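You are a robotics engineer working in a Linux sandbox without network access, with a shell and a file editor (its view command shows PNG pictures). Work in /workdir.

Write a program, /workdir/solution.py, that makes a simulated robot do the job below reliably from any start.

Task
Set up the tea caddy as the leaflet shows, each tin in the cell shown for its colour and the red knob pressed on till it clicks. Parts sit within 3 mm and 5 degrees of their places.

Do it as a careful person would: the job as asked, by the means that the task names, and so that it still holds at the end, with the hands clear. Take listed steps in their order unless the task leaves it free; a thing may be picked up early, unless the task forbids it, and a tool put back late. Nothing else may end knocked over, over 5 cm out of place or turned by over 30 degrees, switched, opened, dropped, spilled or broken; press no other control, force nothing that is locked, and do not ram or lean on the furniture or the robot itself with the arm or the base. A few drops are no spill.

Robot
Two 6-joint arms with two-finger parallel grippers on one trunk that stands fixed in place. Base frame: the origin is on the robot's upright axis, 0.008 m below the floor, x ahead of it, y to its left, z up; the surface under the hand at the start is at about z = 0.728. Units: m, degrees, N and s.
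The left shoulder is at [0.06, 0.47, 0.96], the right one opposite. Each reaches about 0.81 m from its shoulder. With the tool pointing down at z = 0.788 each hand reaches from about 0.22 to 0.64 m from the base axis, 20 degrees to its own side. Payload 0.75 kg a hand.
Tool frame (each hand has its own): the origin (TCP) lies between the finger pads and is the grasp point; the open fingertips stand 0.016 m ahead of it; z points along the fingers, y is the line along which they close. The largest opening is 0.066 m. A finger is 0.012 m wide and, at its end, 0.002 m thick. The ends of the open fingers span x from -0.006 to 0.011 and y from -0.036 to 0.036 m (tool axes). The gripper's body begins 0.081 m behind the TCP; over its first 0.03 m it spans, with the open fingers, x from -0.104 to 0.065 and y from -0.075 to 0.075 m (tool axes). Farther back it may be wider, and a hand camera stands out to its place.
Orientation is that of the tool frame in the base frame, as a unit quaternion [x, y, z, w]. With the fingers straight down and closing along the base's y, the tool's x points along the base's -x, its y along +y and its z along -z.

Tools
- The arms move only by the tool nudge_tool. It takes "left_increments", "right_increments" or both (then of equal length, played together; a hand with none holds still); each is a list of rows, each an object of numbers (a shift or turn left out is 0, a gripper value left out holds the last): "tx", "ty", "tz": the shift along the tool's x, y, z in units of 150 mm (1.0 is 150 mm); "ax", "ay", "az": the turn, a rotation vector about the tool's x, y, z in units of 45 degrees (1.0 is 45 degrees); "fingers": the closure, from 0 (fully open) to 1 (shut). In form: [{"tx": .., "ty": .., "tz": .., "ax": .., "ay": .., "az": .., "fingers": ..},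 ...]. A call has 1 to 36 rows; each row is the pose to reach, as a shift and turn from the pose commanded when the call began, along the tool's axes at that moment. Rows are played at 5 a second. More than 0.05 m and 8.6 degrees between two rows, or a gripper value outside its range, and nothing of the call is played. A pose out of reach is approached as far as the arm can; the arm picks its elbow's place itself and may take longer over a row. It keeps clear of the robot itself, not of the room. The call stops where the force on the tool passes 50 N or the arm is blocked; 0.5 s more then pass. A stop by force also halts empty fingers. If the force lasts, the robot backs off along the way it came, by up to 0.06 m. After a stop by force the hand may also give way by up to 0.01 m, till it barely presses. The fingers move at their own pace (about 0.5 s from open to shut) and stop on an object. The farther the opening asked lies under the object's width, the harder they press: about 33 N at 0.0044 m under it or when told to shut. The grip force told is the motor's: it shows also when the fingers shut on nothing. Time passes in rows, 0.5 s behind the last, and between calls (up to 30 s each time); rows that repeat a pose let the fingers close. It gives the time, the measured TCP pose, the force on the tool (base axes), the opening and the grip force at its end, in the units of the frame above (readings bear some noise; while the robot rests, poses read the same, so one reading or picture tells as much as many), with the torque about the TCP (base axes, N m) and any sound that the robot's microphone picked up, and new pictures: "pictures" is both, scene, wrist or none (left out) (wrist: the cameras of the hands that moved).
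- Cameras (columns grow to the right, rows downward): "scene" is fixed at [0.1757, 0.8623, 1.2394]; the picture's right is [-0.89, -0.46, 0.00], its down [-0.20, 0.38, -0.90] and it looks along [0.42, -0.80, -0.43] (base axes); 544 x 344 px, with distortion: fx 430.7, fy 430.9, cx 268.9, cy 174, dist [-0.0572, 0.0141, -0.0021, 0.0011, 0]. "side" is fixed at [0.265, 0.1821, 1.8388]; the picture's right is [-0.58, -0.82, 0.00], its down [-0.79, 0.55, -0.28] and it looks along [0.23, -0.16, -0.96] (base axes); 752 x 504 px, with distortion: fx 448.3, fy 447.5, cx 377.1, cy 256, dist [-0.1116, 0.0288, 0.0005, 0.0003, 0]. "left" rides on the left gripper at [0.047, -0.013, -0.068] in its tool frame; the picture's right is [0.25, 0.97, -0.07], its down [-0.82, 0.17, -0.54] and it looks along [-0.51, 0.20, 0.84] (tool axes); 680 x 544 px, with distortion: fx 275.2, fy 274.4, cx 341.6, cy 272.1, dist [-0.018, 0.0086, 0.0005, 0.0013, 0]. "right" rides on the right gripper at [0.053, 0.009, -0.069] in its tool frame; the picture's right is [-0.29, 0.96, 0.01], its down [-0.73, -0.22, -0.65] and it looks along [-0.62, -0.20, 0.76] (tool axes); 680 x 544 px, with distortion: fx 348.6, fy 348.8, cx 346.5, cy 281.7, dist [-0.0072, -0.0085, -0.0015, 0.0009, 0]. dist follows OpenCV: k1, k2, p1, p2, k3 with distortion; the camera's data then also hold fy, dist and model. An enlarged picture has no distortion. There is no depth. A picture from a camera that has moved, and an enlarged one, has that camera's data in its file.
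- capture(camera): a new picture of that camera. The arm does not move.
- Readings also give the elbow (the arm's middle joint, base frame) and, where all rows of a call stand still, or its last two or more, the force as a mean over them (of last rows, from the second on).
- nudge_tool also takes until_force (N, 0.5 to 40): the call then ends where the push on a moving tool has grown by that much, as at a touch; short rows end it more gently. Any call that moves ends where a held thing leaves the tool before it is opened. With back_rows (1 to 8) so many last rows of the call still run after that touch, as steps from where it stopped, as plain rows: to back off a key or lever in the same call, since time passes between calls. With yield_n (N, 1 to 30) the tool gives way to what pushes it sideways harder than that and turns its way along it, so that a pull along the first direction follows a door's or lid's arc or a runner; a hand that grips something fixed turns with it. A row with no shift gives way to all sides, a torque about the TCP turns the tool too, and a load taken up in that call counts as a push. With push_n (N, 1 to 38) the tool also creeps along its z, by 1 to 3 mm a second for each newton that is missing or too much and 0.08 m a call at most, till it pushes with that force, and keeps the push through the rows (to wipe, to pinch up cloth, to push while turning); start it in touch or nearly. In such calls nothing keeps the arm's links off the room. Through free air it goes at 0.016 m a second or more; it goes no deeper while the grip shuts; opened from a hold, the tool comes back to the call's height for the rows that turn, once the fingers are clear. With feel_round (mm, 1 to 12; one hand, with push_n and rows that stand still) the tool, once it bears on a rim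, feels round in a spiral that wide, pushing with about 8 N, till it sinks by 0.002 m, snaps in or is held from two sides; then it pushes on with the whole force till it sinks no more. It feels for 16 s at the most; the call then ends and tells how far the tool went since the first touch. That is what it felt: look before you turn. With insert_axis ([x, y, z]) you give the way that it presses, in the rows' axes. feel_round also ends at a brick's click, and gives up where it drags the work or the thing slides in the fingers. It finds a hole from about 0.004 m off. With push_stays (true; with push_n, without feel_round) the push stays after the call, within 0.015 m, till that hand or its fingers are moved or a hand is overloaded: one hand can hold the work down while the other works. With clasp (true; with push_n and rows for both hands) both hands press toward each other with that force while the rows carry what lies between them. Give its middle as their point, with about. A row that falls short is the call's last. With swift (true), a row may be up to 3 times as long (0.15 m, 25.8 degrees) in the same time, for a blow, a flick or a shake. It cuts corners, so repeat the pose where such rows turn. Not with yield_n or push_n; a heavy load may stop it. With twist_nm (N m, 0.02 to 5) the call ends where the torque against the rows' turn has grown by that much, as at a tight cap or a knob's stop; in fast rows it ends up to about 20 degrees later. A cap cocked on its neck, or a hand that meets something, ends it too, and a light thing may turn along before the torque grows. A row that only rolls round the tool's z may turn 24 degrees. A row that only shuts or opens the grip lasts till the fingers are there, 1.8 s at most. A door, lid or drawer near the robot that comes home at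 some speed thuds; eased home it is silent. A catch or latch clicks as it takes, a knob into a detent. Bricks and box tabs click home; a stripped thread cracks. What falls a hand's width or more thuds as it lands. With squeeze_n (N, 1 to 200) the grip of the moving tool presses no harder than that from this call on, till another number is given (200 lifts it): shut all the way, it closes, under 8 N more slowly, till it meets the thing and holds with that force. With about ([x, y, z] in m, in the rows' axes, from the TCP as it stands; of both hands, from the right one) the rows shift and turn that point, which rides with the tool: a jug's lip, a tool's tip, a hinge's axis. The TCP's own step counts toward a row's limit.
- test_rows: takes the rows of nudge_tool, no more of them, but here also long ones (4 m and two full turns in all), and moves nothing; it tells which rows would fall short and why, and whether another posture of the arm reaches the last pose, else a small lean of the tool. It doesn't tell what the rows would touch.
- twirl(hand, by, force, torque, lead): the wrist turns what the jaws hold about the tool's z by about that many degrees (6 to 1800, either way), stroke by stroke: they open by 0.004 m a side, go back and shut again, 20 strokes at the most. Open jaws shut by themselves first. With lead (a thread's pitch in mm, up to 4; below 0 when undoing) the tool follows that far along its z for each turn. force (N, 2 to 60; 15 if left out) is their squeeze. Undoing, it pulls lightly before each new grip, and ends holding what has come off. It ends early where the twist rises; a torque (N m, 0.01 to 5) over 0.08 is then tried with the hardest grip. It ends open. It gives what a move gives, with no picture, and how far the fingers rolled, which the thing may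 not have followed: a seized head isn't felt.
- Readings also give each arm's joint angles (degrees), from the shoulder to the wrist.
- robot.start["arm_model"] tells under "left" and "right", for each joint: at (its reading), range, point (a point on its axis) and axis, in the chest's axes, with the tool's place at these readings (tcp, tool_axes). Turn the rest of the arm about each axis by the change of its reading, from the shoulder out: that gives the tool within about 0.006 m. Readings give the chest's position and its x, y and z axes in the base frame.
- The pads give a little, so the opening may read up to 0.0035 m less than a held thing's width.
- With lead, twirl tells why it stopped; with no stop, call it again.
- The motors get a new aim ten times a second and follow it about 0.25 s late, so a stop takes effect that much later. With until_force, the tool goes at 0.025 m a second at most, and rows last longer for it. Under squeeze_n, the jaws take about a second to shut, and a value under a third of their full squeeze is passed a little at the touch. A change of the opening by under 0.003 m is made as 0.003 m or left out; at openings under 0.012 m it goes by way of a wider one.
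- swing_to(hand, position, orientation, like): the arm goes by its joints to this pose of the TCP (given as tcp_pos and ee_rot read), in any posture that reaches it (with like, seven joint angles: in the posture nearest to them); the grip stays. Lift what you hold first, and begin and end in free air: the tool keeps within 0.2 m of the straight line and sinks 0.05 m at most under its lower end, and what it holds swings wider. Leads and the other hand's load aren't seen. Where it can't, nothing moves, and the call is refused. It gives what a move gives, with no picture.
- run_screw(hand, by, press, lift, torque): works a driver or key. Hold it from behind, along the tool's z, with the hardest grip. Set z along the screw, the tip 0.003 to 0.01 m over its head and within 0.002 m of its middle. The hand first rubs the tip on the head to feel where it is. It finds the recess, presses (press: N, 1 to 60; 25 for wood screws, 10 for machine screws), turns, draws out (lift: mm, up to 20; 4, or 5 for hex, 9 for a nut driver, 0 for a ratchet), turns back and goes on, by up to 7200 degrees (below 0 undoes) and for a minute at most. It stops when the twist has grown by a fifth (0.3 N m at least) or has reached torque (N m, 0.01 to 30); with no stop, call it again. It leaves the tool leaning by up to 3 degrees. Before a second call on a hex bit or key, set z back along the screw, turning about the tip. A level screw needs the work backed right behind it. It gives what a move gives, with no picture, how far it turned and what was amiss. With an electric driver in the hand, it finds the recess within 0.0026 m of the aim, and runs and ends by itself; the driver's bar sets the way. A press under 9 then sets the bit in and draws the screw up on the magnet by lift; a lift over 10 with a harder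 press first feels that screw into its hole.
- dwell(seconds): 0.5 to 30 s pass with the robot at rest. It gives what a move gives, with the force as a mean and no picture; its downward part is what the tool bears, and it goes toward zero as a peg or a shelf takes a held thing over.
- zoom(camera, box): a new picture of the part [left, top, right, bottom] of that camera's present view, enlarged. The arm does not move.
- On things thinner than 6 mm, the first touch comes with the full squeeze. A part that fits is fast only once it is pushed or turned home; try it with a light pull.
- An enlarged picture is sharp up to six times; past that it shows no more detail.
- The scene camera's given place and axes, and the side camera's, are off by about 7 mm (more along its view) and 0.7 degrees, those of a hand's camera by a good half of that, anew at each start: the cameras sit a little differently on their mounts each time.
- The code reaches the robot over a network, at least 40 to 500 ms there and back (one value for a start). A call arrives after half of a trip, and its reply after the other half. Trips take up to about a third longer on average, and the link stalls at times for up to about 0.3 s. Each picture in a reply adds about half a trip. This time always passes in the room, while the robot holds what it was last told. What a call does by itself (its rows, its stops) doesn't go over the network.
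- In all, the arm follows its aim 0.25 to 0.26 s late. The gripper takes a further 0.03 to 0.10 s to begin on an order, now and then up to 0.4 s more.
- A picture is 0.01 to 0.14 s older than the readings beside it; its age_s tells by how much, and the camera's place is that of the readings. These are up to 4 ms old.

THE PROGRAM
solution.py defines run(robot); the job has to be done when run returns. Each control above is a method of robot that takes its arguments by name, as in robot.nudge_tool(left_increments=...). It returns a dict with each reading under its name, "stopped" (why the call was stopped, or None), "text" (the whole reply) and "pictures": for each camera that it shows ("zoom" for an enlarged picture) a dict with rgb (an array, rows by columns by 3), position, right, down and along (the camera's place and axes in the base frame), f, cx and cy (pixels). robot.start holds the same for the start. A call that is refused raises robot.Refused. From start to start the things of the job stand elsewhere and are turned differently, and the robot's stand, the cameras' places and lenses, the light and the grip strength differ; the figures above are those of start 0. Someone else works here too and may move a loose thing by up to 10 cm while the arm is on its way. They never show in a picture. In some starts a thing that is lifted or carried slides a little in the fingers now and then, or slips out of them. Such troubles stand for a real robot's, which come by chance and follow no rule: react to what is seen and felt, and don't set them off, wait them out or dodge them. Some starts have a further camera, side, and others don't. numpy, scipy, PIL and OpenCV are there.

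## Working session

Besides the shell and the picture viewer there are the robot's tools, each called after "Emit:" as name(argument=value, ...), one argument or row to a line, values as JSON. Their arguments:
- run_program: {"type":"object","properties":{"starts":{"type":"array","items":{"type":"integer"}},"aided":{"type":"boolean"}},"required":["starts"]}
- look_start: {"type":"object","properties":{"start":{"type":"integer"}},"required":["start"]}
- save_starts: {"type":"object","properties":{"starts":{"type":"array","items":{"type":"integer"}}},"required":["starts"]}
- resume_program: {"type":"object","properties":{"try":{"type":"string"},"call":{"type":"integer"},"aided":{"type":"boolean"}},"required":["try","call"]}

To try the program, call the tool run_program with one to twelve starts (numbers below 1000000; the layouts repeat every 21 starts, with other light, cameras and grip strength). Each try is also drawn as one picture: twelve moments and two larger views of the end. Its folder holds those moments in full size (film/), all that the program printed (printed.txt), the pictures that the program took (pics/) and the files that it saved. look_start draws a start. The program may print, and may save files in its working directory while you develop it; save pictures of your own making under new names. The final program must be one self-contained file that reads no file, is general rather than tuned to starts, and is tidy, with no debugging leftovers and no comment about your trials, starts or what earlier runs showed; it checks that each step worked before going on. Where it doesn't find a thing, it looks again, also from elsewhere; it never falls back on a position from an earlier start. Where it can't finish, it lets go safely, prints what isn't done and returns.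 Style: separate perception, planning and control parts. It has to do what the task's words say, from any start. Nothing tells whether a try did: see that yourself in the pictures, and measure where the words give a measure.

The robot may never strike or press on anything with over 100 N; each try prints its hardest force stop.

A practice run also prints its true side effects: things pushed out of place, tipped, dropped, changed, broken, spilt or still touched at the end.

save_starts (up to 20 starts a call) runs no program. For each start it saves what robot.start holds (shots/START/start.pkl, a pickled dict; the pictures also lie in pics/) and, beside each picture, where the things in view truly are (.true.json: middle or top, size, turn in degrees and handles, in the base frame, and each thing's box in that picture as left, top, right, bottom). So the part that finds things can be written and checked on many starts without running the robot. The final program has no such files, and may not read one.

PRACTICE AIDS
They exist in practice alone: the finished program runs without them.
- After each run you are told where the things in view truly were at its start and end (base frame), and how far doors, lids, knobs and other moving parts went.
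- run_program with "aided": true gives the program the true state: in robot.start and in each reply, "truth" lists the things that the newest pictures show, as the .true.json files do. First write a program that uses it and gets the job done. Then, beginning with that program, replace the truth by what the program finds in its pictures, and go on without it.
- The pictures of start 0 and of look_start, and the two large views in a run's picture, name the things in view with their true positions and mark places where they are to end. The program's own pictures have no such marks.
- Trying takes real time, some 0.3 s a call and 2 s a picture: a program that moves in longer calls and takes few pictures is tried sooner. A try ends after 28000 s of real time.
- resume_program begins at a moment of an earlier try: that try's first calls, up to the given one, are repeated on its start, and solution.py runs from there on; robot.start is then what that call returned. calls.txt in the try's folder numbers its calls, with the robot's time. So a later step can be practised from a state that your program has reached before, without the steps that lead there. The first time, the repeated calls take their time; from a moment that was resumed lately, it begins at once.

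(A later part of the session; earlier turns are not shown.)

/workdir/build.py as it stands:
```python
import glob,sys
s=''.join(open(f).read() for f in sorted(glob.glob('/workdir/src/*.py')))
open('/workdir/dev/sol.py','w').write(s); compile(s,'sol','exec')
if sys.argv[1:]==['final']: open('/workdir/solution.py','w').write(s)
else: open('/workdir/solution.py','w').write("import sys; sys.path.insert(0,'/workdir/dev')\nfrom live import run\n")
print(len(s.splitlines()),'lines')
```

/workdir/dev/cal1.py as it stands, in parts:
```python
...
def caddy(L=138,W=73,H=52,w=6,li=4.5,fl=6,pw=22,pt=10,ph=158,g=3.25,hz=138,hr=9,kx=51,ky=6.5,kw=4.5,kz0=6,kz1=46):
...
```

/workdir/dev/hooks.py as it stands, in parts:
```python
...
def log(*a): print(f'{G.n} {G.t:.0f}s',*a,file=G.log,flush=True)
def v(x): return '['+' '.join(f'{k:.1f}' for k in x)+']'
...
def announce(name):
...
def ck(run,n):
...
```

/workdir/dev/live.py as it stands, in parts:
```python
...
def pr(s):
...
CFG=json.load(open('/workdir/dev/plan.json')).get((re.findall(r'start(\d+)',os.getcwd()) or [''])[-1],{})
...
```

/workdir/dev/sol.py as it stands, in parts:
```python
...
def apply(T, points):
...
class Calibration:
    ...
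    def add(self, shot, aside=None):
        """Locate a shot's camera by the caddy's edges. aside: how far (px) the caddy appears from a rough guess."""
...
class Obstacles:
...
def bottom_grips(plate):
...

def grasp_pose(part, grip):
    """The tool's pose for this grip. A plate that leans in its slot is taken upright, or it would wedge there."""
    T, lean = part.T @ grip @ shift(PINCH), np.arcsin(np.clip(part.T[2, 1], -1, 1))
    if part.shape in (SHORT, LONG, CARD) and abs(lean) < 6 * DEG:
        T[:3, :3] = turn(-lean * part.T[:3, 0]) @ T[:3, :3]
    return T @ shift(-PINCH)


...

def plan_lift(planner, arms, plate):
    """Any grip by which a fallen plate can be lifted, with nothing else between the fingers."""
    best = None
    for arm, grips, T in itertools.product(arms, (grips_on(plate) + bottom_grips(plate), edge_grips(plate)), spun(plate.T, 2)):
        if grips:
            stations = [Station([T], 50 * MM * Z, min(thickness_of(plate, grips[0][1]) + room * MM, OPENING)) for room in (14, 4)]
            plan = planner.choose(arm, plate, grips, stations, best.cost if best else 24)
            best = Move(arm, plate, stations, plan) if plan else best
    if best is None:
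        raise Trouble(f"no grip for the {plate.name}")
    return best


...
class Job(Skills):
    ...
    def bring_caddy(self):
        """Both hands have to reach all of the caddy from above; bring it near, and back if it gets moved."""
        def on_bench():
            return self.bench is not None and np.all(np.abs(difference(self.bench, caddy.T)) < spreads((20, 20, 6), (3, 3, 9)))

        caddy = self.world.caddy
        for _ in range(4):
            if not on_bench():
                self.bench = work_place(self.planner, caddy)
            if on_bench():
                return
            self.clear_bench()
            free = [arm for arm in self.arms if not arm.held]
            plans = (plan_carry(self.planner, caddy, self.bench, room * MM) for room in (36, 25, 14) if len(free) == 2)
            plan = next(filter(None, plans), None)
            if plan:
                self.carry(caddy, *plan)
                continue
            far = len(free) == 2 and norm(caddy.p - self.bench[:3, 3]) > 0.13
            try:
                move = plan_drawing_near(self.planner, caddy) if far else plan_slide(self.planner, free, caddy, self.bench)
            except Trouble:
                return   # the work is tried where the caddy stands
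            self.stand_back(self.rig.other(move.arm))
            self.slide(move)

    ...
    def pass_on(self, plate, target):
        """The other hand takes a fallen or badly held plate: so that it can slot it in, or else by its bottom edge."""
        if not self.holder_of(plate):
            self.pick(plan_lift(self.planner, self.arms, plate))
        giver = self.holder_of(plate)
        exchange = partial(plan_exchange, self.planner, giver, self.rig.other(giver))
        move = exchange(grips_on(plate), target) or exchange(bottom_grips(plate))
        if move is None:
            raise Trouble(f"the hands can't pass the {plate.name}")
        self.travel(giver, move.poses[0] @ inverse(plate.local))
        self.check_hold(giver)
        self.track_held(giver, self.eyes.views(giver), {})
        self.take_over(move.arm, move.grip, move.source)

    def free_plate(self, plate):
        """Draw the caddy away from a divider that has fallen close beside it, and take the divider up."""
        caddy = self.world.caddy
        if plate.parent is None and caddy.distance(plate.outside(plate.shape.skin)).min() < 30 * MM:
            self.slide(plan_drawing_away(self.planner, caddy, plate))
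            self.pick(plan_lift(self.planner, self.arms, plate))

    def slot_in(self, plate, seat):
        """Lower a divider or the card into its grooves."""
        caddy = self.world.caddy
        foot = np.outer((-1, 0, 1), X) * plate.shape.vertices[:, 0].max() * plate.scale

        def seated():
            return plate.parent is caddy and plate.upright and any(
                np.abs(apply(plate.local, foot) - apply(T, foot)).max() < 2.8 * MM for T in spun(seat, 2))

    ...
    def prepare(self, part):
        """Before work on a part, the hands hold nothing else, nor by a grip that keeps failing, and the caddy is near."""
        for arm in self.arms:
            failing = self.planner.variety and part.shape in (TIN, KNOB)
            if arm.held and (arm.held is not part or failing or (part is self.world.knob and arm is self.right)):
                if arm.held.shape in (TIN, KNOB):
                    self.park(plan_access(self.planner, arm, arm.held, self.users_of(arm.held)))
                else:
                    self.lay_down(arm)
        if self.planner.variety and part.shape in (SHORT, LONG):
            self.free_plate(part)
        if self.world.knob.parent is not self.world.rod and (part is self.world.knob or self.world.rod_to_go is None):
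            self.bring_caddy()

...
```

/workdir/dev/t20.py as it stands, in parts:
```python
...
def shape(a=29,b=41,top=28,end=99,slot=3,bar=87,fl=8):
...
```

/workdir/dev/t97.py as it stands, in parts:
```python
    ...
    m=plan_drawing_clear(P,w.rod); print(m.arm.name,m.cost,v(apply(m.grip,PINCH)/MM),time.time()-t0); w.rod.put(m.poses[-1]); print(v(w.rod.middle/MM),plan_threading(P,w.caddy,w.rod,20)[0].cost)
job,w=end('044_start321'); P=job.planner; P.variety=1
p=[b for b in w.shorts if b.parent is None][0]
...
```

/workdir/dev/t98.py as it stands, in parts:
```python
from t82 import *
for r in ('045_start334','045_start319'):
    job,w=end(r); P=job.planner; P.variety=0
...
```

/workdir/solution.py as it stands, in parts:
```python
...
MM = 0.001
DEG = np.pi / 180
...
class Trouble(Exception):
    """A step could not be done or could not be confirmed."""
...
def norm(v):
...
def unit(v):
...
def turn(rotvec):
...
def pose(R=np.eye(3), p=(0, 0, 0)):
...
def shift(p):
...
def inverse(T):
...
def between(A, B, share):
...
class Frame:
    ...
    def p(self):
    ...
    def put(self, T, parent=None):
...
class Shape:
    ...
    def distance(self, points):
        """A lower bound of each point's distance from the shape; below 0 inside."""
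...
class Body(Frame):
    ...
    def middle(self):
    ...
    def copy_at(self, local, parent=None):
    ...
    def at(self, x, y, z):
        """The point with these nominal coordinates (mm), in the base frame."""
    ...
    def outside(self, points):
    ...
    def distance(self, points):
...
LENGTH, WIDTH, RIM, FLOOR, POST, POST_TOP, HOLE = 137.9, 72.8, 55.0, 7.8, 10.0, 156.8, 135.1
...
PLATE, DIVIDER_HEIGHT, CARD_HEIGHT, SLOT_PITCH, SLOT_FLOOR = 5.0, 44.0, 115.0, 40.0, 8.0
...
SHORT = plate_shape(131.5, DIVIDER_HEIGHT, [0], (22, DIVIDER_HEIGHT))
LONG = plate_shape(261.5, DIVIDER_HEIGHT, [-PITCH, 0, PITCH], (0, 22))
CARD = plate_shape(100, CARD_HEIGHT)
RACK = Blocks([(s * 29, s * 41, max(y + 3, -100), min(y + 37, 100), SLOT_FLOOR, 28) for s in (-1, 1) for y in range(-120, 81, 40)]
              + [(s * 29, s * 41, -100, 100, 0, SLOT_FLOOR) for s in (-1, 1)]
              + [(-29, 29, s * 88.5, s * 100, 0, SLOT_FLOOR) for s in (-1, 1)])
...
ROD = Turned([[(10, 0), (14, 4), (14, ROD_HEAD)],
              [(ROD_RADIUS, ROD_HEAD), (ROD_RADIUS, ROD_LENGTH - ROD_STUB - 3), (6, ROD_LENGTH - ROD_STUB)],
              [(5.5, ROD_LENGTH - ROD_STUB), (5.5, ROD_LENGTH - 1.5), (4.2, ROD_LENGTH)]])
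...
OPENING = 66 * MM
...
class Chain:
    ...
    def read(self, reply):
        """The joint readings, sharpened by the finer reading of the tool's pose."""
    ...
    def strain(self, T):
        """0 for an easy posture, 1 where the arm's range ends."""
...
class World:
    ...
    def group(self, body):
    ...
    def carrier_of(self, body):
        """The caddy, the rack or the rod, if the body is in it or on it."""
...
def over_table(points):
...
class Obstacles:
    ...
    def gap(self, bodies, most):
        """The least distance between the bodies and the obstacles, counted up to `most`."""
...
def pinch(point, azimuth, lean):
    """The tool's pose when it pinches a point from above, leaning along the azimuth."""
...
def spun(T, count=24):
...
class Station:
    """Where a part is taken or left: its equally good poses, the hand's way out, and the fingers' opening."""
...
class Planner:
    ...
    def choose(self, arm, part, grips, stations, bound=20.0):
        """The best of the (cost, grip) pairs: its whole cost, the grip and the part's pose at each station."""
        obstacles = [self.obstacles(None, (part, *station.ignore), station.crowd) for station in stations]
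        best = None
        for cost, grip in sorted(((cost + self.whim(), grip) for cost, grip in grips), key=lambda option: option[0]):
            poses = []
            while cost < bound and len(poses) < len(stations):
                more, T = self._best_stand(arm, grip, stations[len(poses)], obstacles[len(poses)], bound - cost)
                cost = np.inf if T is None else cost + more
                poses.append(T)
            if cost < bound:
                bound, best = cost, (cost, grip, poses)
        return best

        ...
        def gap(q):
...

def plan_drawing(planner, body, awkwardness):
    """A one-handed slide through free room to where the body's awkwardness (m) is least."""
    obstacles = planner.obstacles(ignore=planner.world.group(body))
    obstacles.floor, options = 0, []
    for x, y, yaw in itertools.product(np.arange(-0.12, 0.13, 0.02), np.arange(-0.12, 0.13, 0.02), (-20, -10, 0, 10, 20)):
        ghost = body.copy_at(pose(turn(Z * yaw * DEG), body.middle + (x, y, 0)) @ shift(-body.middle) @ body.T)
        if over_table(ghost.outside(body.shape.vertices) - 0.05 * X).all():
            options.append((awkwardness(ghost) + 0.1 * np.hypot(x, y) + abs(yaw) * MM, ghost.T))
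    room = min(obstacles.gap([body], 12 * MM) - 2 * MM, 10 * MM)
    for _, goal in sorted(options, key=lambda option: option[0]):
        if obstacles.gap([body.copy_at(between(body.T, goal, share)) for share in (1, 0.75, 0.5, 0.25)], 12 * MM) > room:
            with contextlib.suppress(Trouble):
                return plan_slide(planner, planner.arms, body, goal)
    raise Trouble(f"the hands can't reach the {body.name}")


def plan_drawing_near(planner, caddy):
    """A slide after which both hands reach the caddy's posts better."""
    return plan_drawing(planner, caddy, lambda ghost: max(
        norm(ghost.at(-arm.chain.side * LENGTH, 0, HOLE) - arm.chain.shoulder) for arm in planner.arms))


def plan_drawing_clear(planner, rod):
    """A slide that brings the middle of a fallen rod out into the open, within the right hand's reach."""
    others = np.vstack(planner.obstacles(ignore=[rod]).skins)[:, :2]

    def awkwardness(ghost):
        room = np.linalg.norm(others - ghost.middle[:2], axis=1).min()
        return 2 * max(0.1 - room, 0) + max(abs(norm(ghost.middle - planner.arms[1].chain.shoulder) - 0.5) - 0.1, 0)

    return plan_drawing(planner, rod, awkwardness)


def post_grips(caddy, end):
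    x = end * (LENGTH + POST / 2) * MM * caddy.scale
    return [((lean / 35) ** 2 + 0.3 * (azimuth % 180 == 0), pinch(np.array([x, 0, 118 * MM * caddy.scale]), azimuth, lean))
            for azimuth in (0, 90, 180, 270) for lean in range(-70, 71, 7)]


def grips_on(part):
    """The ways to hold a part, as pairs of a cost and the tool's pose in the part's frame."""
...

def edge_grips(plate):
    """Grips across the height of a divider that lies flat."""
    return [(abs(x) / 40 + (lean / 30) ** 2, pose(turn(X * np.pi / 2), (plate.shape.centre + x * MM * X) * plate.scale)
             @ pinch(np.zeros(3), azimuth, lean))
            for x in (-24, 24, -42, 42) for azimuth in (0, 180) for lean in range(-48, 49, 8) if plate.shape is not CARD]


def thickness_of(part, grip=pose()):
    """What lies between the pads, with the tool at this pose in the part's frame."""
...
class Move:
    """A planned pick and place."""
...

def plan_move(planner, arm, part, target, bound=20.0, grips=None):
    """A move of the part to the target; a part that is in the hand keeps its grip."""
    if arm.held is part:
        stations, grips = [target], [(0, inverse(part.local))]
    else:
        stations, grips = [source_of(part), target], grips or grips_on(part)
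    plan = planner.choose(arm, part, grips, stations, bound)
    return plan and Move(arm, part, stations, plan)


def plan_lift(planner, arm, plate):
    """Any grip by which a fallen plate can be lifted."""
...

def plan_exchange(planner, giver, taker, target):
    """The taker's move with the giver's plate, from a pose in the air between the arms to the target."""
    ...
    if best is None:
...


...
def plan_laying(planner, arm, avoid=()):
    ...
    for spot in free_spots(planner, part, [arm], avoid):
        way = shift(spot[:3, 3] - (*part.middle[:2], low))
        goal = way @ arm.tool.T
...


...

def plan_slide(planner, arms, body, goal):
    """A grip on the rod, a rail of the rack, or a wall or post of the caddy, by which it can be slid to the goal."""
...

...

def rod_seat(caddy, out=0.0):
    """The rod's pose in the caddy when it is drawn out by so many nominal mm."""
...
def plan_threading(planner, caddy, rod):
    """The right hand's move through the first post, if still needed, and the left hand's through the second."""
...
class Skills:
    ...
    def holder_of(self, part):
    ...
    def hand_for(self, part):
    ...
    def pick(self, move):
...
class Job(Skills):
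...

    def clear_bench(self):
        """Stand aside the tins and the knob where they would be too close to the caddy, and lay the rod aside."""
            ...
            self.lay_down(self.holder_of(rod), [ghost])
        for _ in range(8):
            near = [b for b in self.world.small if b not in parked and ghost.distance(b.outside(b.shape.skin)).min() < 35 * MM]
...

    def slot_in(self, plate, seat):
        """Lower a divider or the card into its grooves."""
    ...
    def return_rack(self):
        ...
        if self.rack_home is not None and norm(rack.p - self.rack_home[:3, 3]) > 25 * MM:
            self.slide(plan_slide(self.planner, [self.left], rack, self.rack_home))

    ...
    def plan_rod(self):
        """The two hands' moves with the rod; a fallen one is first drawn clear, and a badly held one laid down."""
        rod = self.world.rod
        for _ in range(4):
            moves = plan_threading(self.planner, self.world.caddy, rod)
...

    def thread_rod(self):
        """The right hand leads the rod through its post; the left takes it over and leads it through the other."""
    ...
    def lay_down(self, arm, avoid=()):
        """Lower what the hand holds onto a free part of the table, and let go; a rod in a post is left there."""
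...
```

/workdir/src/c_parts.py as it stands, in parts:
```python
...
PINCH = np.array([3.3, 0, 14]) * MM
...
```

View /workdir/v/a.png

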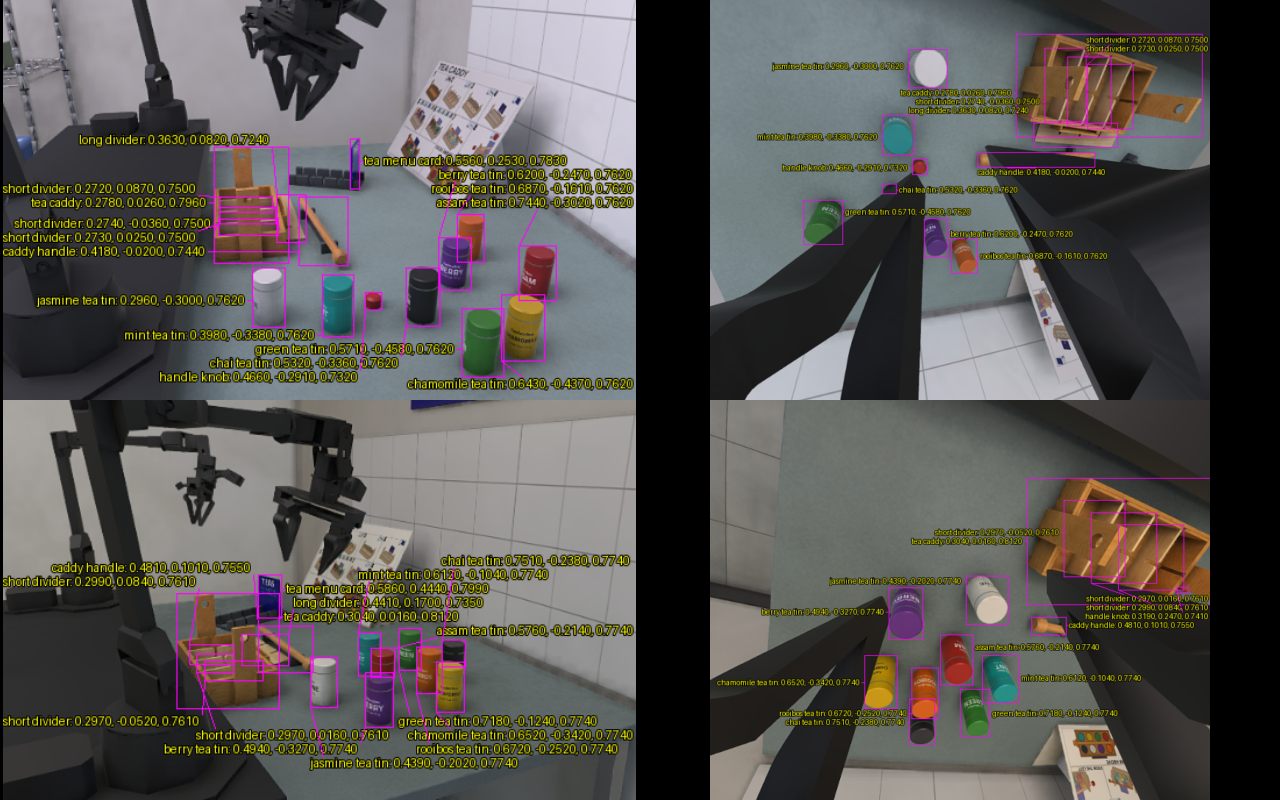

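```bash
cd /workdir && PYTHONPATH=. python3 - <<'EOF'
from dev.ed import *
cut('h_planning','def plan_drawing(planner, body, awkwardness):','def post_grips(','''def plan_drawing(planner, body, awkwardness):
    """A one-handed slide through free room to where the body's awkwardness (m) is least; None if none lessens it."""
    obstacles = planner.obstacles(ignore=planner.world.group(body))
    obstacles.floor, options, steps = 0, [], np.arange(-0.12, 0.13, 0.02)
    brink, now = min(0.22, body.outside(body.shape.vertices)[:, 0].min() - MM), awkwardness(body)
    along = unit(min(body.T[:3, 0], body.T[:3, 2], key=lambda axis: abs(axis[2])) * (1, 1, 0))
    for ahead, aside, yaw in itertools.product(steps, steps, (-20, -10, 0, 10, 20)):
        way = ahead * along + aside * np.cross(Z, along)
        ghost = body.copy_at(pose(turn(Z * yaw * DEG), body.middle + way) @ shift(-body.middle) @ body.T)
        cost = awkwardness(ghost) + 0.1 * norm(way) + abs(yaw) * MM
        if cost < now - MM and ghost.outside(body.shape.vertices)[:, 0].min() > brink and over_table(ghost.middle):
            options.append((cost, ghost.T))
    room = min(obstacles.gap([body], 12 * MM) - 2 * MM, 10 * MM)
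    for _, goal in sorted(options, key=lambda option: option[0]) if plan_slide(planner, planner.arms, body, body.T) else ():
        if obstacles.gap([body.copy_at(between(body.T, goal, share)) for share in (1, 0.75, 0.5, 0.25)], 12 * MM) > room:
            move = plan_slide(planner, planner.arms, body, goal)
            if move:
                return move
    return None


def plan_drawing_near(planner, caddy):
    """A slide after which both hands reach the caddy's posts better."""
    return plan_drawing(planner, caddy, lambda ghost: max(
        norm(ghost.at(-arm.chain.side * LENGTH, 0, HOLE) - arm.chain.shoulder) for arm in planner.arms))


def plan_drawing_away(planner, caddy, part):
    """A slide of the caddy that leaves room for the fingers round a part that has fallen beside it."""
    return plan_drawing(planner, caddy, lambda ghost: max(0.09 - ghost.distance(part.middle[None])[0], 0))


def plan_drawing_clear(planner, arm, part):
    """A slide that brings the middle of a fallen rod or divider out into the open, within this hand's reach."""
    others = np.vstack(planner.obstacles(ignore=[part]).skins)[:, :2]

    def awkwardness(ghost):
        room = np.linalg.norm(others - ghost.middle[:2], axis=1).min()
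        return 2 * max(0.1 - room, 0) + max(abs(norm(ghost.middle - arm.chain.shoulder) - 0.5) - 0.1, 0)

    return plan_drawing(planner, part, awkwardness)


''')
cut('h_planning','def edge_grips(plate):','def grasp_pose(','''def edge_grips(plate, farthest=56):
    """Grips across the height of a divider that lies flat on either face, up to so many mm from its middle."""
    places = [x for x in (24, 42, 56, 90, 120) if x <= min(farthest, plate.shape.vertices[:, 0].max() / MM)]
    return [(x / 40 + (lean / 30) ** 2, pose(turn(face * X * np.pi / 2), (plate.shape.centre + end * x * MM * X) * plate.scale)
             @ pinch(np.zeros(3), azimuth, lean))
            for x, end, face, azimuth, lean in itertools.product(places, (-1, 1), (-1, 1), (0, 180), range(-48, 49, 8))]


''')
cut('h_planning','def plan_lift(planner, arms, plate):','def plan_exchange(','''def plan_lift(planner, plate):
    """The best grip by which a fallen plate can be lifted, with nothing else between the fingers, if there is one."""
    best, by_faces = None, grips_on(plate) + bottom_grips(plate)
    ways = [(by_faces, T) for T in spun(plate.T, 2)] + [(edge_grips(plate), plate.T)] * (plate.shape is not CARD)
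    for arm, (grips, T) in itertools.product(planner.arms, ways):
        stations = [Station([T], 50 * MM * Z, min(thickness_of(plate, grips[0][1]) + room * MM, OPENING)) for room in (14, 4)]
        plan = planner.choose(arm, plate, grips, stations, best.cost if best else 24)
        best = Move(arm, plate, stations, plan) if plan else best
    return best


''')
cut('h_planning','def plan_slide(planner, arms, body, goal):','def rod_seat(','''def sliding_grips(body):
    """Grips on a flat divider's edges, the rod, a rail of the rack, or a wall or post of the caddy."""
    if body.shape in (SHORT, LONG):
        return edge_grips(body, np.inf)
    if body.shape is ROD:
        holds = [((0, 0, z), Z) for z in range(40, 310, 22)]
    elif body.shape is RACK:
        holds = [((x, y, 16), Y) for x in (-35, 35) for y in (-60, -20, 20, 60)]
    else:
        holds = [((x, y, RIM - 14), X) for x in (-97, -32, 32, 97) for y in (5 - WIDTH, WIDTH - 5) if y < 0 or abs(x) > 70]
        holds += [((end * (LENGTH + POST / 2), 0, 108), Y) for end in (-1, 1)]
    holds = [(body.at(*point), np.arctan2(*(body.T[:3, :3] @ along)[1::-1]) / DEG) for point, along in holds]
    return [((lean / 35) ** 2 + norm((point - body.middle)[:2]) / 0.04, inverse(body.T) @ pinch(point, azimuth + half, lean))
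            for point, azimuth in holds for half in (0, 180) for lean in range(-64, 65, 8)]


def plan_slide(planner, arms, body, goal):
    """The best move by which one of the hands can slide the body to the goal, if there is one."""
    grips = sliding_grips(body)
    width = np.clip(thickness_of(body, grips[0][1]) + 14 * MM, 30 * MM, OPENING)
    stations = [Station([body.T], 45 * MM * Z, width), Station([goal], 45 * MM * Z, width, planner.world.group(body))]
    moves = [Move(arm, body, stations, plan) for arm in arms for plan in [planner.choose(arm, body, grips, stations)] if plan]
    return min(moves, key=lambda move: move.cost, default=None)


def plan_rack_near(planner, arm, plate, target):
    """The shortest slide of the rack after which the hand can take this plate, if there is one."""
    rack, stand = planner.world.rack, planner.world.rack.T
    for far in np.arange(0.02, 0.15, 0.01):
        goal = shift(far * unit((arm.chain.shoulder - plate.p) * (1, 1, 0))) @ stand
        rack.put(goal)
        move = plan_move(planner, arm, plate, target, 8)
        easy = move and arm.chain.strain(shift(move.source.way_out) @ move.poses[0] @ move.grip) < 0.8
        rack.put(stand)
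        slide = easy and plan_slide(planner, [arm], rack, goal)
        if slide:
            return slide
    return None


''')
sub('h_planning','''def plan_move(planner, arm,''','''def needed(move, part):
    """The move, where the work can't go on without one."""
    if not move:
        raise Trouble(f"no grip for the {part.name}")
    return move


def plan_move(planner, arm,''')
cut('k_job','    def clear_bench(self):','        for _ in range(8):','''    def lay_rod_aside(self, body, room):
        """Lay the rod elsewhere if it leaves the body less than so much room."""
        rod = self.world.rod
        if rod.parent is None and body.distance(rod.outside(ROD.skin)).min() < room:
            self.pick(needed(plan_slide(self.planner, self.arms, rod, shift(45 * MM * Z) @ rod.T), rod))
            self.lay_down(self.holder_of(rod), [body])

    def clear_bench(self):
        """Put the rod, the tins and the knob aside where they would be too close to the caddy."""
        ghost, parked = self.world.caddy.copy_at(self.bench), []
        self.lay_rod_aside(ghost, 6 * MM)
''')
sub('k_job','''            try:
                move = plan_drawing_near(self.planner, caddy) if far else plan_slide(self.planner, free, caddy, self.bench)
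            except Trouble:
                return''','''            move = plan_drawing_near(self.planner, caddy) if far else plan_slide(self.planner, free, caddy, self.bench)
            if move is None:
                return''')
sub('k_job','self.pick(plan_lift(self.planner, self.arms, plate))\n        giver','self.pick(needed(plan_lift(self.planner, plate), plate))\n        giver')
cut('k_job','    def free_plate(self, plate):','    def slot_in(','''    def free_plate(self, plate):
        """Take up a divider that lies hemmed in, after drawing it into the open or moving the caddy or the rod away."""
        for _ in range(3):
            drawing = (plan_drawing_clear(self.planner, self.hand_for(plate), plate)
                       or plan_drawing_away(self.planner, self.world.caddy, plate))
            if drawing:
                self.slide(drawing)
            else:
                self.lay_rod_aside(plate, 40 * MM)
            move = plan_lift(self.planner, plate)
            if move:
                break
        self.pick(needed(move, plate))

''')
sub('k_job','self.slide(plan_slide(self.planner, [self.left], rack, self.rack_home))','self.slide(needed(plan_slide(self.planner, [self.left], rack, self.rack_home), rack))')
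sub('k_job','''        if self.planner.variety and part.shape in (SHORT, LONG):
''','''        if part.shape in (SHORT, LONG) and part.parent is None and not plan_lift(self.planner, part):
''')
cut('k_job','''        rod = self.world.rod
        choosy''','    def thread_rod(','''        world, rod = self.world, self.world.rod
        for bound in (3 if rod.middle[2] < world.table + 14 * MM else 20, 20, 20, 20):
            moves = plan_threading(self.planner, world.caddy, rod, bound + self.planner.variety)
            if moves:
                return moves
            drawing = not self.right.held and world.rod_to_go is None and plan_drawing_clear(self.planner, self.right, rod)
            if drawing:
                self.slide(drawing)
            elif self.right.held:
                self.lay_down(self.right)
        raise Trouble("no grip for the rod")

''')
EOF
grep -n "plan_slide\|plan_lift\|plan_drawing" src/[i-k]*.py dev/mock.py; python3 build.py && cp bak/solution_036.py solution.py && cd dev && cat > t99.py <<'EOF'
from t82 import *
import re,collections
def solve(job,p):
    w=job.world; P=job.planner; P.variety=0; how=''
    for k in range(4):
        m=plan_lift(P,p)
        if m: return how+'L'
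        if k==3: break
        d=plan_drawing_clear(P,job.hand_for(p),p)
        if d: p.put(d.poses[-1]); how+='s'; continue
        d=plan_drawing_away(P,w.caddy,p)
        if d: w.caddy.put(d.poses[-1]); how+='c'; continue
        if not w.rod.lost and p.distance(w.rod.outside(ROD.skin)).min()<.04 and plan_slide(P,job.arms,w.rod,shift(.045*Z)@w.rod.T): w.rod.lost=True; how+='r'
    return how+'FAIL'
for r in ('045_start334','045_start319','044_start321'):
    job,w=end(r); p=[b for b in w.plates if b.parent is None][0]; t0=time.time(); print(r,solve(job,p),v(p.middle/MM),round(time.time()-t0,1))
R=np.random.default_rng(1); C=collections.Counter()
for f in sorted(glob.glob('../runs/045_start*/log.txt')):
  for step in (2,4):
    run=f.split('/')[2]; n=re.search(r'^(\d+) \d+s CHECKPOINT %d$'%step,open(f).read(),re.M).group(1)
    for k in range(6):
        job=ck(run,n); w=job.world; p=job.plan[step-1][3]
        o=job.planner.obstacles(ignore=[p]); o.floor=0
        while True:
            T=pose(turn(Z*R.normal(np.pi/2,.5)),(R.uniform(.3,.55),R.uniform(0,.35),w.table+PLATE/2*MM))@pose(turn(X*np.pi/2*R.choice((-1,1))))@shift(-p.shape.centre*p.scale)
            p.put(T)
            if o.gap([p],.01)>0 and not w.carrier_of(p): break
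        t0=time.time(); m=v(p.middle/MM); s=solve(job,p); C[p.name,s]+=1
        if s!='L': print(run,p.name,m,s,round(time.time()-t0,1))
print(C)
EOF
python3 t99.py
```

```text
src/k_job.py:51:            self.pick(needed(plan_slide(self.planner, self.arms, rod, shift(45 * MM * Z) @ rod.T), rod))
src/k_job.py:93:            move = plan_drawing_near(self.planner, caddy) if far else plan_slide(self.planner, free, caddy, self.bench)
src/k_job.py:164:            self.pick(needed(plan_lift(self.planner, plate), plate))
src/k_job.py:178:            drawing = (plan_drawing_clear(self.planner, self.hand_for(plate), plate)
src/k_job.py:179:                       or plan_drawing_away(self.planner, self.world.caddy, plate))
src/k_job.py:184:            move = plan_lift(self.planner, plate)
src/k_job.py:214:            self.slide(needed(plan_slide(self.planner, [self.left], rack, self.rack_home), rack))
src/k_job.py:326:            drawing = not self.right.held and world.rod_to_go is None and plan_drawing_clear(self.planner, self.right, rod)
src/k_job.py:459:        if part.shape in (SHORT, LONG) and part.parent is None and not plan_lift(self.planner, part):
3046 lines
045_start334 ccrFAIL [365.7 76.0 723.5] 2.8
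045_start319 sL [393.8 230.9 733.7] 1.4
044_start321 sL [383.8 212.8 731.0] 1.5
045_start318 short divider [496.3 103.3 719.5] rL 0.8
045_start319 short divider [534.7 7.9 732.5] rFAIL 1.3
045_start319 long divider [545.9 1.0 732.5] sL 0.6
045_start319 long divider [526.0 34.2 732.5] rL 0.7
045_start323 short divider [528.3 51.4 713.3] rL 0.6
045_start323 short divider [509.4 3.4 713.3] sL 1.4
045_start323 long divider [409.6 16.5 713.3] cL 1.1
045_start328 short divider [543.1 82.7 712.2] rFAIL 1.3
Counter({('long divider', 'L'): 57, ('short divider', 'L'): 55, ('short divider', 'rL'): 2, ('short divider', 'rFAIL'): 2, ('long divider', 'sL'): 1, ('long divider', 'rL'): 1, ('short divider', 'sL'): 1, ('long divider', 'cL'): 1})
```

```bash
cd /workdir/dev && cat > t95.py <<'EOF'
from t82 import *
job,w=end('045_start334'); P=job.planner; P.variety=0
p=w.long
arm=job.left
print(w.table, p.T[:3,:3].round(3).tolist(), PINCH, v(w.rest.middle/MM))
for c,g in edge_grips(p,200):
        G_=p.T@g
        if G_[2,2]>0: continue
        key=tuple((apply(G_,PINCH)[:2]/MM).round())
        if key[1]<175 or G_[1,2]>0.1: continue
        out=[]
        for room in (14,):
          wd=min(thickness_of(p,g)+room*MM,OPENING)
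          for sh in (0,.4,1):
            gh=P.ghost(arm,shift(sh*.05*Z)@G_,wd).outer
            gs={b.name:Obstacles([b],0).gap(gh,.01) for b in w.known if b is not p}
            gs['floor']=Obstacles([],w.table).gap(gh,.01)
            k=min(gs,key=gs.get); out.append(f'{k[:5]} {gs[k]/MM:.1f}')
        print(v(apply(G_,PINCH)/MM),round(c,1),round(arm.chain.strain(G_),2),v(G_[:3,2]),out)
EOF
python3 t95.py 2>&1 | sed 's/np.float64//g' | tail -30; cat ../src/c_parts.py
```

```text
0.7246652588633054 [[0.021, -0.0, 1.0], [-1.0, -0.002, 0.021], [0.002, -1.0, -0.0]] [0. 0. 0.] [415.4 -21.8 736.0]
[363.3 187.9 723.2] 3.0 0 [-0.0 -0.0 -1.0] ['floor -3.7', 'caddy -0.5', 'caddy -0.5']
[363.3 187.9 723.2] 3.1 0 [0.0 -0.1 -1.0] ['floor -4.4', 'caddy 10.0', 'caddy 10.0']
[363.3 187.9 723.2] 3.3 0 [0.0 -0.3 -1.0] ['floor -5.0', 'caddy 10.0', 'caddy 10.0']
[363.3 187.9 723.2] 3.6 0 [0.0 -0.4 -0.9] ['floor -5.6', 'caddy 10.0', 'caddy 10.0']
[363.3 187.9 723.2] 4.1 0 [0.0 -0.5 -0.8] ['floor -6.0', 'caddy 10.0', 'caddy 10.0']
[363.3 187.9 723.2] 4.8 0 [0.0 -0.6 -0.8] ['floor -6.4', 'rack 10.0', 'caddy 10.0']
[363.3 187.9 723.2] 5.6 0 [0.0 -0.7 -0.7] ['floor -6.7', 'rack 10.0', 'caddy 10.0']
[363.3 187.9 723.2] 5.6 0 [0.0 -0.7 -0.7] ['floor -9.6', 'rack 10.0', 'caddy 10.0']
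[363.3 187.9 723.2] 4.8 0 [0.0 -0.6 -0.8] ['floor -6.4', 'rack 10.0', 'caddy 10.0']
[363.3 187.9 723.2] 4.1 0 [0.0 -0.5 -0.8] ['floor -6.0', 'caddy 10.0', 'caddy 10.0']
[363.3 187.9 723.2] 3.6 0 [0.0 -0.4 -0.9] ['floor -5.6', 'caddy 10.0', 'caddy 10.0']
[363.3 187.9 723.2] 3.3 0 [0.0 -0.3 -1.0] ['floor -5.0', 'caddy 10.0', 'caddy 10.0']
[363.3 187.9 723.2] 3.1 0 [0.0 -0.1 -1.0] ['floor -4.4', 'caddy 10.0', 'caddy 10.0']
[363.3 187.9 723.2] 3.0 0 [-0.0 -0.0 -1.0] ['floor -3.7', 'caddy 0.1', 'caddy 0.1']


# The caddy's x runs to the robot's right and its y to the back. Plates stand on their x axis.
LENGTH, WIDTH, RIM, FLOOR, POST, POST_TOP, HOLE = 137.9, 72.8, 55.0, 7.8, 10.0, 156.8, 135.1
PITCH, POCKET, POCKET_FLOOR = 65.0, 76.0, 30.0
PLATE, DIVIDER_HEIGHT, CARD_HEIGHT, SLOT_PITCH, SLOT_FLOOR = 5.0, 44.0, 115.0, 40.0, 8.0
TIN_RADIUS, TIN_HEIGHT = 23.8, 85.0
ROD_LENGTH, ROD_RADIUS, ROD_HEAD, ROD_STUB, ROD_AXIS = 329.0, 8.0, 20.0, 12.0, 25.0
KNOB_RADIUS, KNOB_HEIGHT = 14.0, 21.8


def caddy_shape(wall=5.9, liner=10.2, groove=3.25):
    boxes = [(-LENGTH, LENGTH, -WIDTH, WIDTH, 0, FLOOR), (-58, 58, 79.2, 84.7, POCKET_FLOOR, RIM),
             (-58, 58, WIDTH, 84.7, POCKET_FLOOR - 5, POCKET_FLOOR)]
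    ribs = [-LENGTH + wall - groove, -PITCH, 0, PITCH, LENGTH - wall + groove]
    for s in (-1, 1):
        boxes += [(-LENGTH, LENGTH, s * (WIDTH - wall), s * WIDTH, FLOOR, RIM),
                  (s * (LENGTH - wall), s * LENGTH, wall - WIDTH, WIDTH - wall, FLOOR, RIM),
                  (s * LENGTH, s * (LENGTH + POST), -21.9, 21.9, 0, POST_TOP),
                  (s * 51, s * 58, WIDTH, 79.2, POCKET_FLOOR, RIM)]
        boxes += [(a + groove, b - groove, s * (WIDTH - liner), s * (WIDTH - wall), FLOOR, RIM)
                  for a, b in zip(ribs, ribs[1:])]
        boxes += [(s * (LENGTH - liner), s * (LENGTH - wall), t * groove, t * (WIDTH - liner), FLOOR, RIM)
                  for t in (-1, 1)]
    shape = Blocks(boxes)
    for x in (-LENGTH - POST, -LENGTH, LENGTH, LENGTH + POST):
        shape.add_hole((x, 0, HOLE), 8.6)
    return shape


def plate_shape(length, height, notches=(), notch_z=(0, 0)):
    t, ends = PLATE / 2, [-length / 2 - 3, *notches, length / 2 + 3]
    whole = (notch_z[1], height) if notch_z[0] == 0 else (0, notch_z[0])
    teeth = [(a + 3, b - 3, -t, t, *notch_z) for a, b in zip(ends, ends[1:]) if notches]
    return Blocks([(-length / 2, length / 2, -t, t, *whole)] + teeth)


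CADDY = caddy_shape()
SHORT = plate_shape(131.5, DIVIDER_HEIGHT, [0], (22, DIVIDER_HEIGHT))
LONG = plate_shape(261.5, DIVIDER_HEIGHT, [-PITCH, 0, PITCH], (0, 22))
CARD = plate_shape(100, CARD_HEIGHT)
RACK = Blocks([(s * 29, s * 41, max(y + 3, -100), min(y + 37, 100), SLOT_FLOOR, 28) for s in (-1, 1) for y in range(-120, 81, 40)]
              + [(s * 29, s * 41, -100, 100, 0, SLOT_FLOOR) for s in (-1, 1)]
              + [(-29, 29, s * 88.5, s * 100, 0, SLOT_FLOOR) for s in (-1, 1)])
REST = Blocks([(s * 85, s * 97, -18, 18, 0, 16) for s in (-1, 1)] + [(-85, 85, -6, 6, 0, 5)]
              + [(s * 85, s * 97, t * 9, t * 18, 16, 24) for s in (-1, 1) for t in (-1, 1)])
TIN = Turned([[(TIN_RADIUS, 2.5), (TIN_RADIUS, TIN_HEIGHT - 1.5), (TIN_RADIUS - 1.5, TIN_HEIGHT)]])
TIN.add_band(TIN_RADIUS + 0.2, 65.7, 67.5)
ROD = Turned([[(10, 0), (14, 4), (14, ROD_HEAD)],
              [(ROD_RADIUS, ROD_HEAD), (ROD_RADIUS, ROD_LENGTH - ROD_STUB - 3), (6, ROD_LENGTH - ROD_STUB)],
              [(5.5, ROD_LENGTH - ROD_STUB), (5.5, ROD_LENGTH - 1.5), (4.2, ROD_LENGTH)]])
KNOB = Turned([[(KNOB_RADIUS, 0), (KNOB_RADIUS, KNOB_HEIGHT - 4), (10, KNOB_HEIGHT)]], spacing=2.0)

# The gripper in tool axes; a finger's y counts outward from its pad.
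PINCH = np.array([3.3, 0, 14]) * MM
FINGER_END = np.array([(-1.8, 0.2, 16.2), (8.4, 0.2, 16.2), (8.4, 1.9, 16.2), (-1.8, 1.9, 16.2),
                       (-14, 3.3, -24), (20.7, 3.3, -24), (17, 18.4, -24), (-10.4, 18.4, -24)])
FINGER_ROOT = np.array([(-22, 5, -44), (27, 5, -44), (24, 26, -44), (-18, 26, -44),
                        (-20, 5, -75), (25, 5, -75), (23, 26, -75), (-16, 26, -75)])
FINGERS = [Shape([FINGER_END * (1, s, 1), np.vstack([FINGER_END[4:], FINGER_ROOT]) * (1, s, 1)],
                 lines=[(0, 1), (1, 2), (2, 3), (3, 0), (0, 4), (1, 5), (2, 6), (3, 7)]) for s in (-1, 1)]
LINKS = [Blocks([(-32, 32, -45, 45, 0, 330)], 50), Blocks([(-25, 25, -45, 45, 0, 315)], 50)]
OPENING = 66 * MM
TRUNK = Blocks([(-100, 175, -600, 600, 700, 845), (-100, 60, -70, 70, 835, 1600)]
               + [(-40, 150, s * 380, s * 560, 835, 1000) for s in (-1, 1)], 500)


def palm_shape(lens):
    x, y, z = lens / MM
    return Blocks([(-24, 30, -75, 75, -99, -75), (-28, 28, -30, 30, -215, -99), (-108, -28, -23, 23, -140, -98),
                   (30, x + 20, y - 15, y + 15, z - 22, z + 6)], 500)
```

```bash
cd /workdir && grep -n "class Body" -A62 src/b_shapes.py; grep -n "vertices)\[:, 2\]" src/*.py
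```

```text
137:class Body(Frame):
138-    def __init__(self, name, shape, colour, local, scale=1.0, parent=None):
139-        super().__init__(local, parent)
140-        self.name, self.shape, self.colour, self.scale = name, shape, colour, scale
141-        self.lost = False
142-
143-    @property
144-    def upright(self):
145-        return self.T[2, 2] > 0.9
146-
147-    @property
148-    def middle(self):
149-        return self.outside(self.shape.centre)
150-
151-    def flipped(self, T):
152-        """The pose T with the body turned upside down about its middle."""
153-        middle = shift(self.shape.centre * self.scale)
154-        return T @ middle @ pose(turn(X * np.pi)) @ inverse(middle)
155-
156-    def copy_at(self, local, parent=None):
157-        return Body(self.name, self.shape, self.colour, local, self.scale, parent)
158-
159-    def at(self, x, y, z):
160-        """The point with these nominal coordinates (mm), in the base frame."""
161-        return apply(self.T, np.array([x, y, z]) * MM * self.scale)
162-
163-    def outside(self, points):
164-        return apply(self.T, np.asarray(points) * self.scale)
165-
166-    def inside(self, points):
167-        return apply(inverse(self.T), points) / self.scale
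168-
169-    def distance(self, points):
170-        return self.shape.distance(self.inside(points)) * self.scale
src/f_finding.py:186:        sunk = max(self.world.table - body.outside(body.shape.vertices)[:, 2].min(), 0)
src/h_planning.py:426:    low, obstacles.floor = part.outside(part.shape.vertices)[:, 2].min(), planner.world.table - 6 * MM
```

```bash
cd /workdir && PYTHONPATH=. python3 - <<'EOF'
from dev.ed import *
sub('b_shapes','''    def flipped(self, T):''','''    @property
    def bottom(self):
        return self.outside(self.shape.vertices)[:, 2].min()

    def flipped(self, T):''')
sub('f_finding','body.outside(body.shape.vertices)[:, 2].min()','body.bottom')
sub('h_planning','''    low, obstacles.floor = part.outside(part.shape.vertices)[:, 2].min(), planner.world.table - 6 * MM''','''    obstacles.floor -= 6 * MM''')
sub('h_planning','(*part.middle[:2], low)','(*part.middle[:2], part.bottom)')
sub('h_planning','''        obstacles = [self.obstacles(None, (part, *station.ignore), station.crowd) for station in stations]
        best = None
''','''        obstacles, best = [self.obstacles(None, (part, *station.ignore), station.crowd) for station in stations], None
        for others in obstacles:
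            others.floor = np.clip(part.bottom, others.floor - 5 * MM, others.floor)   # the table's height at the part
''')
EOF
python3 build.py && cp bak/solution_036.py solution.py && cd dev && python3 t99.py; python3 t97.py 2>&1 | tail -3; cat ../src/g_tracking.py
```

```text
3051 lines
045_start334 sL [484.4 138.5 723.5] 2.5
045_start319 sL [393.8 230.9 733.7] 1.5
044_start321 sL [391.7 231.2 731.0] 1.4
045_start318 short divider [496.3 103.3 719.5] rL 0.8
045_start319 short divider [534.7 7.9 732.5] rL 0.5
045_start319 long divider [526.0 34.2 732.5] rL 0.7
045_start323 short divider [528.3 51.4 713.3] rL 0.6
045_start323 short divider [509.4 3.4 713.3] sL 1.4
045_start323 long divider [409.6 16.5 713.3] cL 1.1
045_start328 short divider [543.1 82.7 712.2] rFAIL 1.2
Counter({('long divider', 'L'): 58, ('short divider', 'L'): 55, ('short divider', 'rL'): 3, ('long divider', 'rL'): 1, ('short divider', 'sL'): 1, ('long divider', 'cL'): 1, ('short divider', 'rFAIL'): 1})
  File "/workdir/dev/t97.py", line 8, in <module>
    m=plan_drawing_clear(P,w.rod); print(m.arm.name,m.cost,v(apply(m.grip,PINCH)/MM),time.time()-t0); w.rod.put(m.poses[-1]); print(v(w.rod.middle/MM),plan_threading(P,w.caddy,w.rod,20)[0].cost)
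TypeError: plan_drawing_clear() missing 1 required positional argument: 'part'


class Unseen(Trouble):
    """A thing isn't where it was thought to be."""

    def __init__(self, body):
        super().__init__(f"the {body.name} isn't where it was expected")
        self.body = body


class Eyes:
    """Takes pictures with the hand cameras and keeps the world's poses up to date."""

    def __init__(self, robot, world, arms):
        self.robot, self.world, self.arms = robot, world, arms

    def _other(self, arm):
        return self.arms[arm is self.arms[0]]

    def shot(self, arm):
        return Shot(self.robot.capture(camera=arm.name)["pictures"][arm.name], arm, self._other(arm))

    def views(self, arm, focus=None):
        """The arm's present view, and an enlargement around the focus points if that shows more."""
        masks = arm.fingers + self._other(arm).bodies
        views = [View(self.robot.capture(camera=arm.name)["pictures"][arm.name], arm.camera, masks)]
        if focus is not None:
            pixels, size = views[0].project(focus), views[0].size
            half = size / 2 * max(np.max((np.ptp(pixels, axis=0) + 50) / size), 0.25)
            if half[0] < 0.33 * size[0] and views[0].holds(pixels).any():
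                middle = np.clip((pixels.min(0) + pixels.max(0)) / 2, half, size - half)
                box = [int(v) for v in np.r_[middle - half, middle + half]]
                views.append(View(self.robot.zoom(camera=arm.name, box=box)["pictures"]["zoom"], arm.camera, masks))
        return views

    def fit(self, views, loose, rounds=(1.0, 0.5, 0.2, 0.06)):
        """Fit the loose bodies with the dividers that stand in them, and trim the poses of the hands that look."""
        bodies = [*loose, *(b for b in self.world.known if b.shape in (SHORT, LONG) and b.parent in loose and b not in loose)]
        looking = [arm for arm in self.arms if any(view.camera is arm.camera for view in views)]
        hands = {arm.tool: spreads(1.0, 0.3) for arm in looking}
        return Fit(list(itertools.product(views, bodies)), [*self.world.known, self.world.trunk], {**loose, **hands}, rounds)

    def track(self, views, loose, optional=(), least=0.4):
        """Update the loose bodies from the views; all but the optional ones have to show."""
        def trial(wider):
            fit = self.fit(views, {body: wider * spread for body, spread in loose.items()})
            fit.undo()
            return fit, np.array([fit.confidence(body) for body in needed] + [1])

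        needed, expected = [body for body in loose if body not in optional], {body: body.local for body in loose}
        best, shares = trial(1)
        if shares.min() <= 0.7:
            fit, wide = trial(3)
            better = shares.min() < least or wide.sum() > shares.sum() + 0.1 or fit.evidence() > 1.15 * best.evidence()
            if better and wide.min() >= least:
                best, shares = fit, wide
        if shares.min() < least:
            raise Unseen(needed[shares.argmin()])
        best.redo()
        for arm in self.arms:
            arm.adopt_trim()
        for body, local in expected.items():
            if body.parent and np.abs(apply(local, body.shape.vertices) - apply(body.local, body.shape.vertices)).max() > 2 * MM:
                self.prefer(views, body, local, 0.25 * loose[body])

    def evidence_for(self, views, part, local, spread, rounds=(1, 0.4)):
        """How well the part fits the views from this pose on, and the pose that it ends in."""
        before, part.local = part.local, local
        fit = Fit([(view, part) for view in views], [*self.world.known, self.world.trunk], {part: spread(part)}, rounds)
        found, part.local = part.local, before
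        return fit.evidence(), found

    def prefer(self, views, part, local, spread):
        """A wide search may end on a neighbouring edge; take this other pose if it fits the views better."""
        options = [self.evidence_for(views, part, start, lambda _: spread) for start in (part.local, local)]
        part.local = max(options, key=lambda option: option[0])[1]

    def lies_otherwise(self, views, part):
        """Try all the ways in which a tin or the knob can rest where it is; tell whether another one fits better."""
        def weigh(T, spread):
            evidence, T = self.evidence_for(views, part, T, lambda b: spread_about(b, shift(b.middle), spread), (1, 0.5, 0.15))
            return evidence * plausibility(views, self.world, part, T), T

        spot = shift((*part.middle[:2], self.world.table))
        ([standing], spread), (lying, lying_spread) = stances_of(part)
        options = [weigh(spot @ T, spread) for T in (standing, part.flipped(standing))]
        most, best = max(options + [weigh(spot @ T, lying_spread) for T in lying], key=lambda option: option[0])
        otherwise = best[:3, 2] @ part.T[:3, 2] < 0.95 and most > max(1.1 * weigh(part.T, spread)[0], FAIRLY)
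        part.put(best if otherwise else part.T)
        return otherwise

    def gone(self, views, bodies, update=False):
        """Those of the bodies that these views should show, but don't."""
        missing = []
        for body in bodies:
            middle = shift(body.middle)
            turns = (0.1, 0.1, 0) if body.shape in (TIN, KNOB) else (0.1, 0.1, 2)
            fit = Fit(list(itertools.product(views, self.world.group(body))), [*self.world.known, self.world.trunk],
                      {body: spread_about(body, middle, spreads((4, 4, 0.7), turns))})
            if sum(edges.proof.sum() for edges in fit.edges) > 14 and fit.support()[1] < 0.33:
                missing.append(body)
            if not update or body in missing:
                fit.undo()
        return missing

    def find_in_hand(self, arm, views, spread):
        """Search for a part that has slid or swivelled since it was taken; only a clearly better pose is adopted."""
        def trial(local, wider):
            part.local = local
            fit = self.fit(views, {part: wider * spread})
            found = part.local
            fit.undo()
            return fit, found

        part, before = arm.held, arm.held.local
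        slips = [shift(PINCH - drop * MM * arm.tool.T[2, :3]) @ pose(turn(Y * angle * DEG)) @ shift(-PINCH) @ arm.taken
                 for angle in (*range(-60, 61, 12), -8, -4, 4, 8) for drop in (0, 8, 16)]
        slips += [arm.taken @ shift(aside * MM * (Z if part.shape is ROD else X)) for aside in (-42, -28, -14, 14, 28, 42)]
        options = [(1.2 * trial(before, 1)[0].evidence(), before)]
        for fit, found in (trial(local, 2) for local in (before, *slips)):
            options.append((fit.evidence() * (fit.confidence(part) > 0.45), found))
        part.local = max(options, key=lambda option: option[0])[1]
```

```bash
cd /workdir && PYTHONPATH=. python3 - <<'EOF'
from dev.ed import *
app('dev/live.py','''
_pl=sol.plan_lift; HEM=set()
def pl(planner,plate):
    if CFG.get('hem') and sys._getframe(1).f_code.co_name=='prepare' and id(plate) not in HEM: HEM.add(id(plate)); pr('HEM'); return None
    return _pl(planner,plate)
sol.plan_lift=pl
for n in ('free_plate','lay_rod_aside'): announce(n)
''')
import json
S=[1,2,3,4,19]
D={321:(.53,.6,1),334:(.5,.7,0),319:(.65,.65,0),324:(.5,.6,1),323:(.55,.65,1),328:(.52,.62,1)}
json.dump({str(s):{'steps':S,'hem':c,'drop':[['short','hover',a],['long','hover',b]]} for s,(a,b,c) in D.items()},open('dev/plan.json','w'))
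EOF
cp dev/plan.json dev/plan046.json; cp -r src bak/16; python3 build.py
```

```text
3051 lines
```

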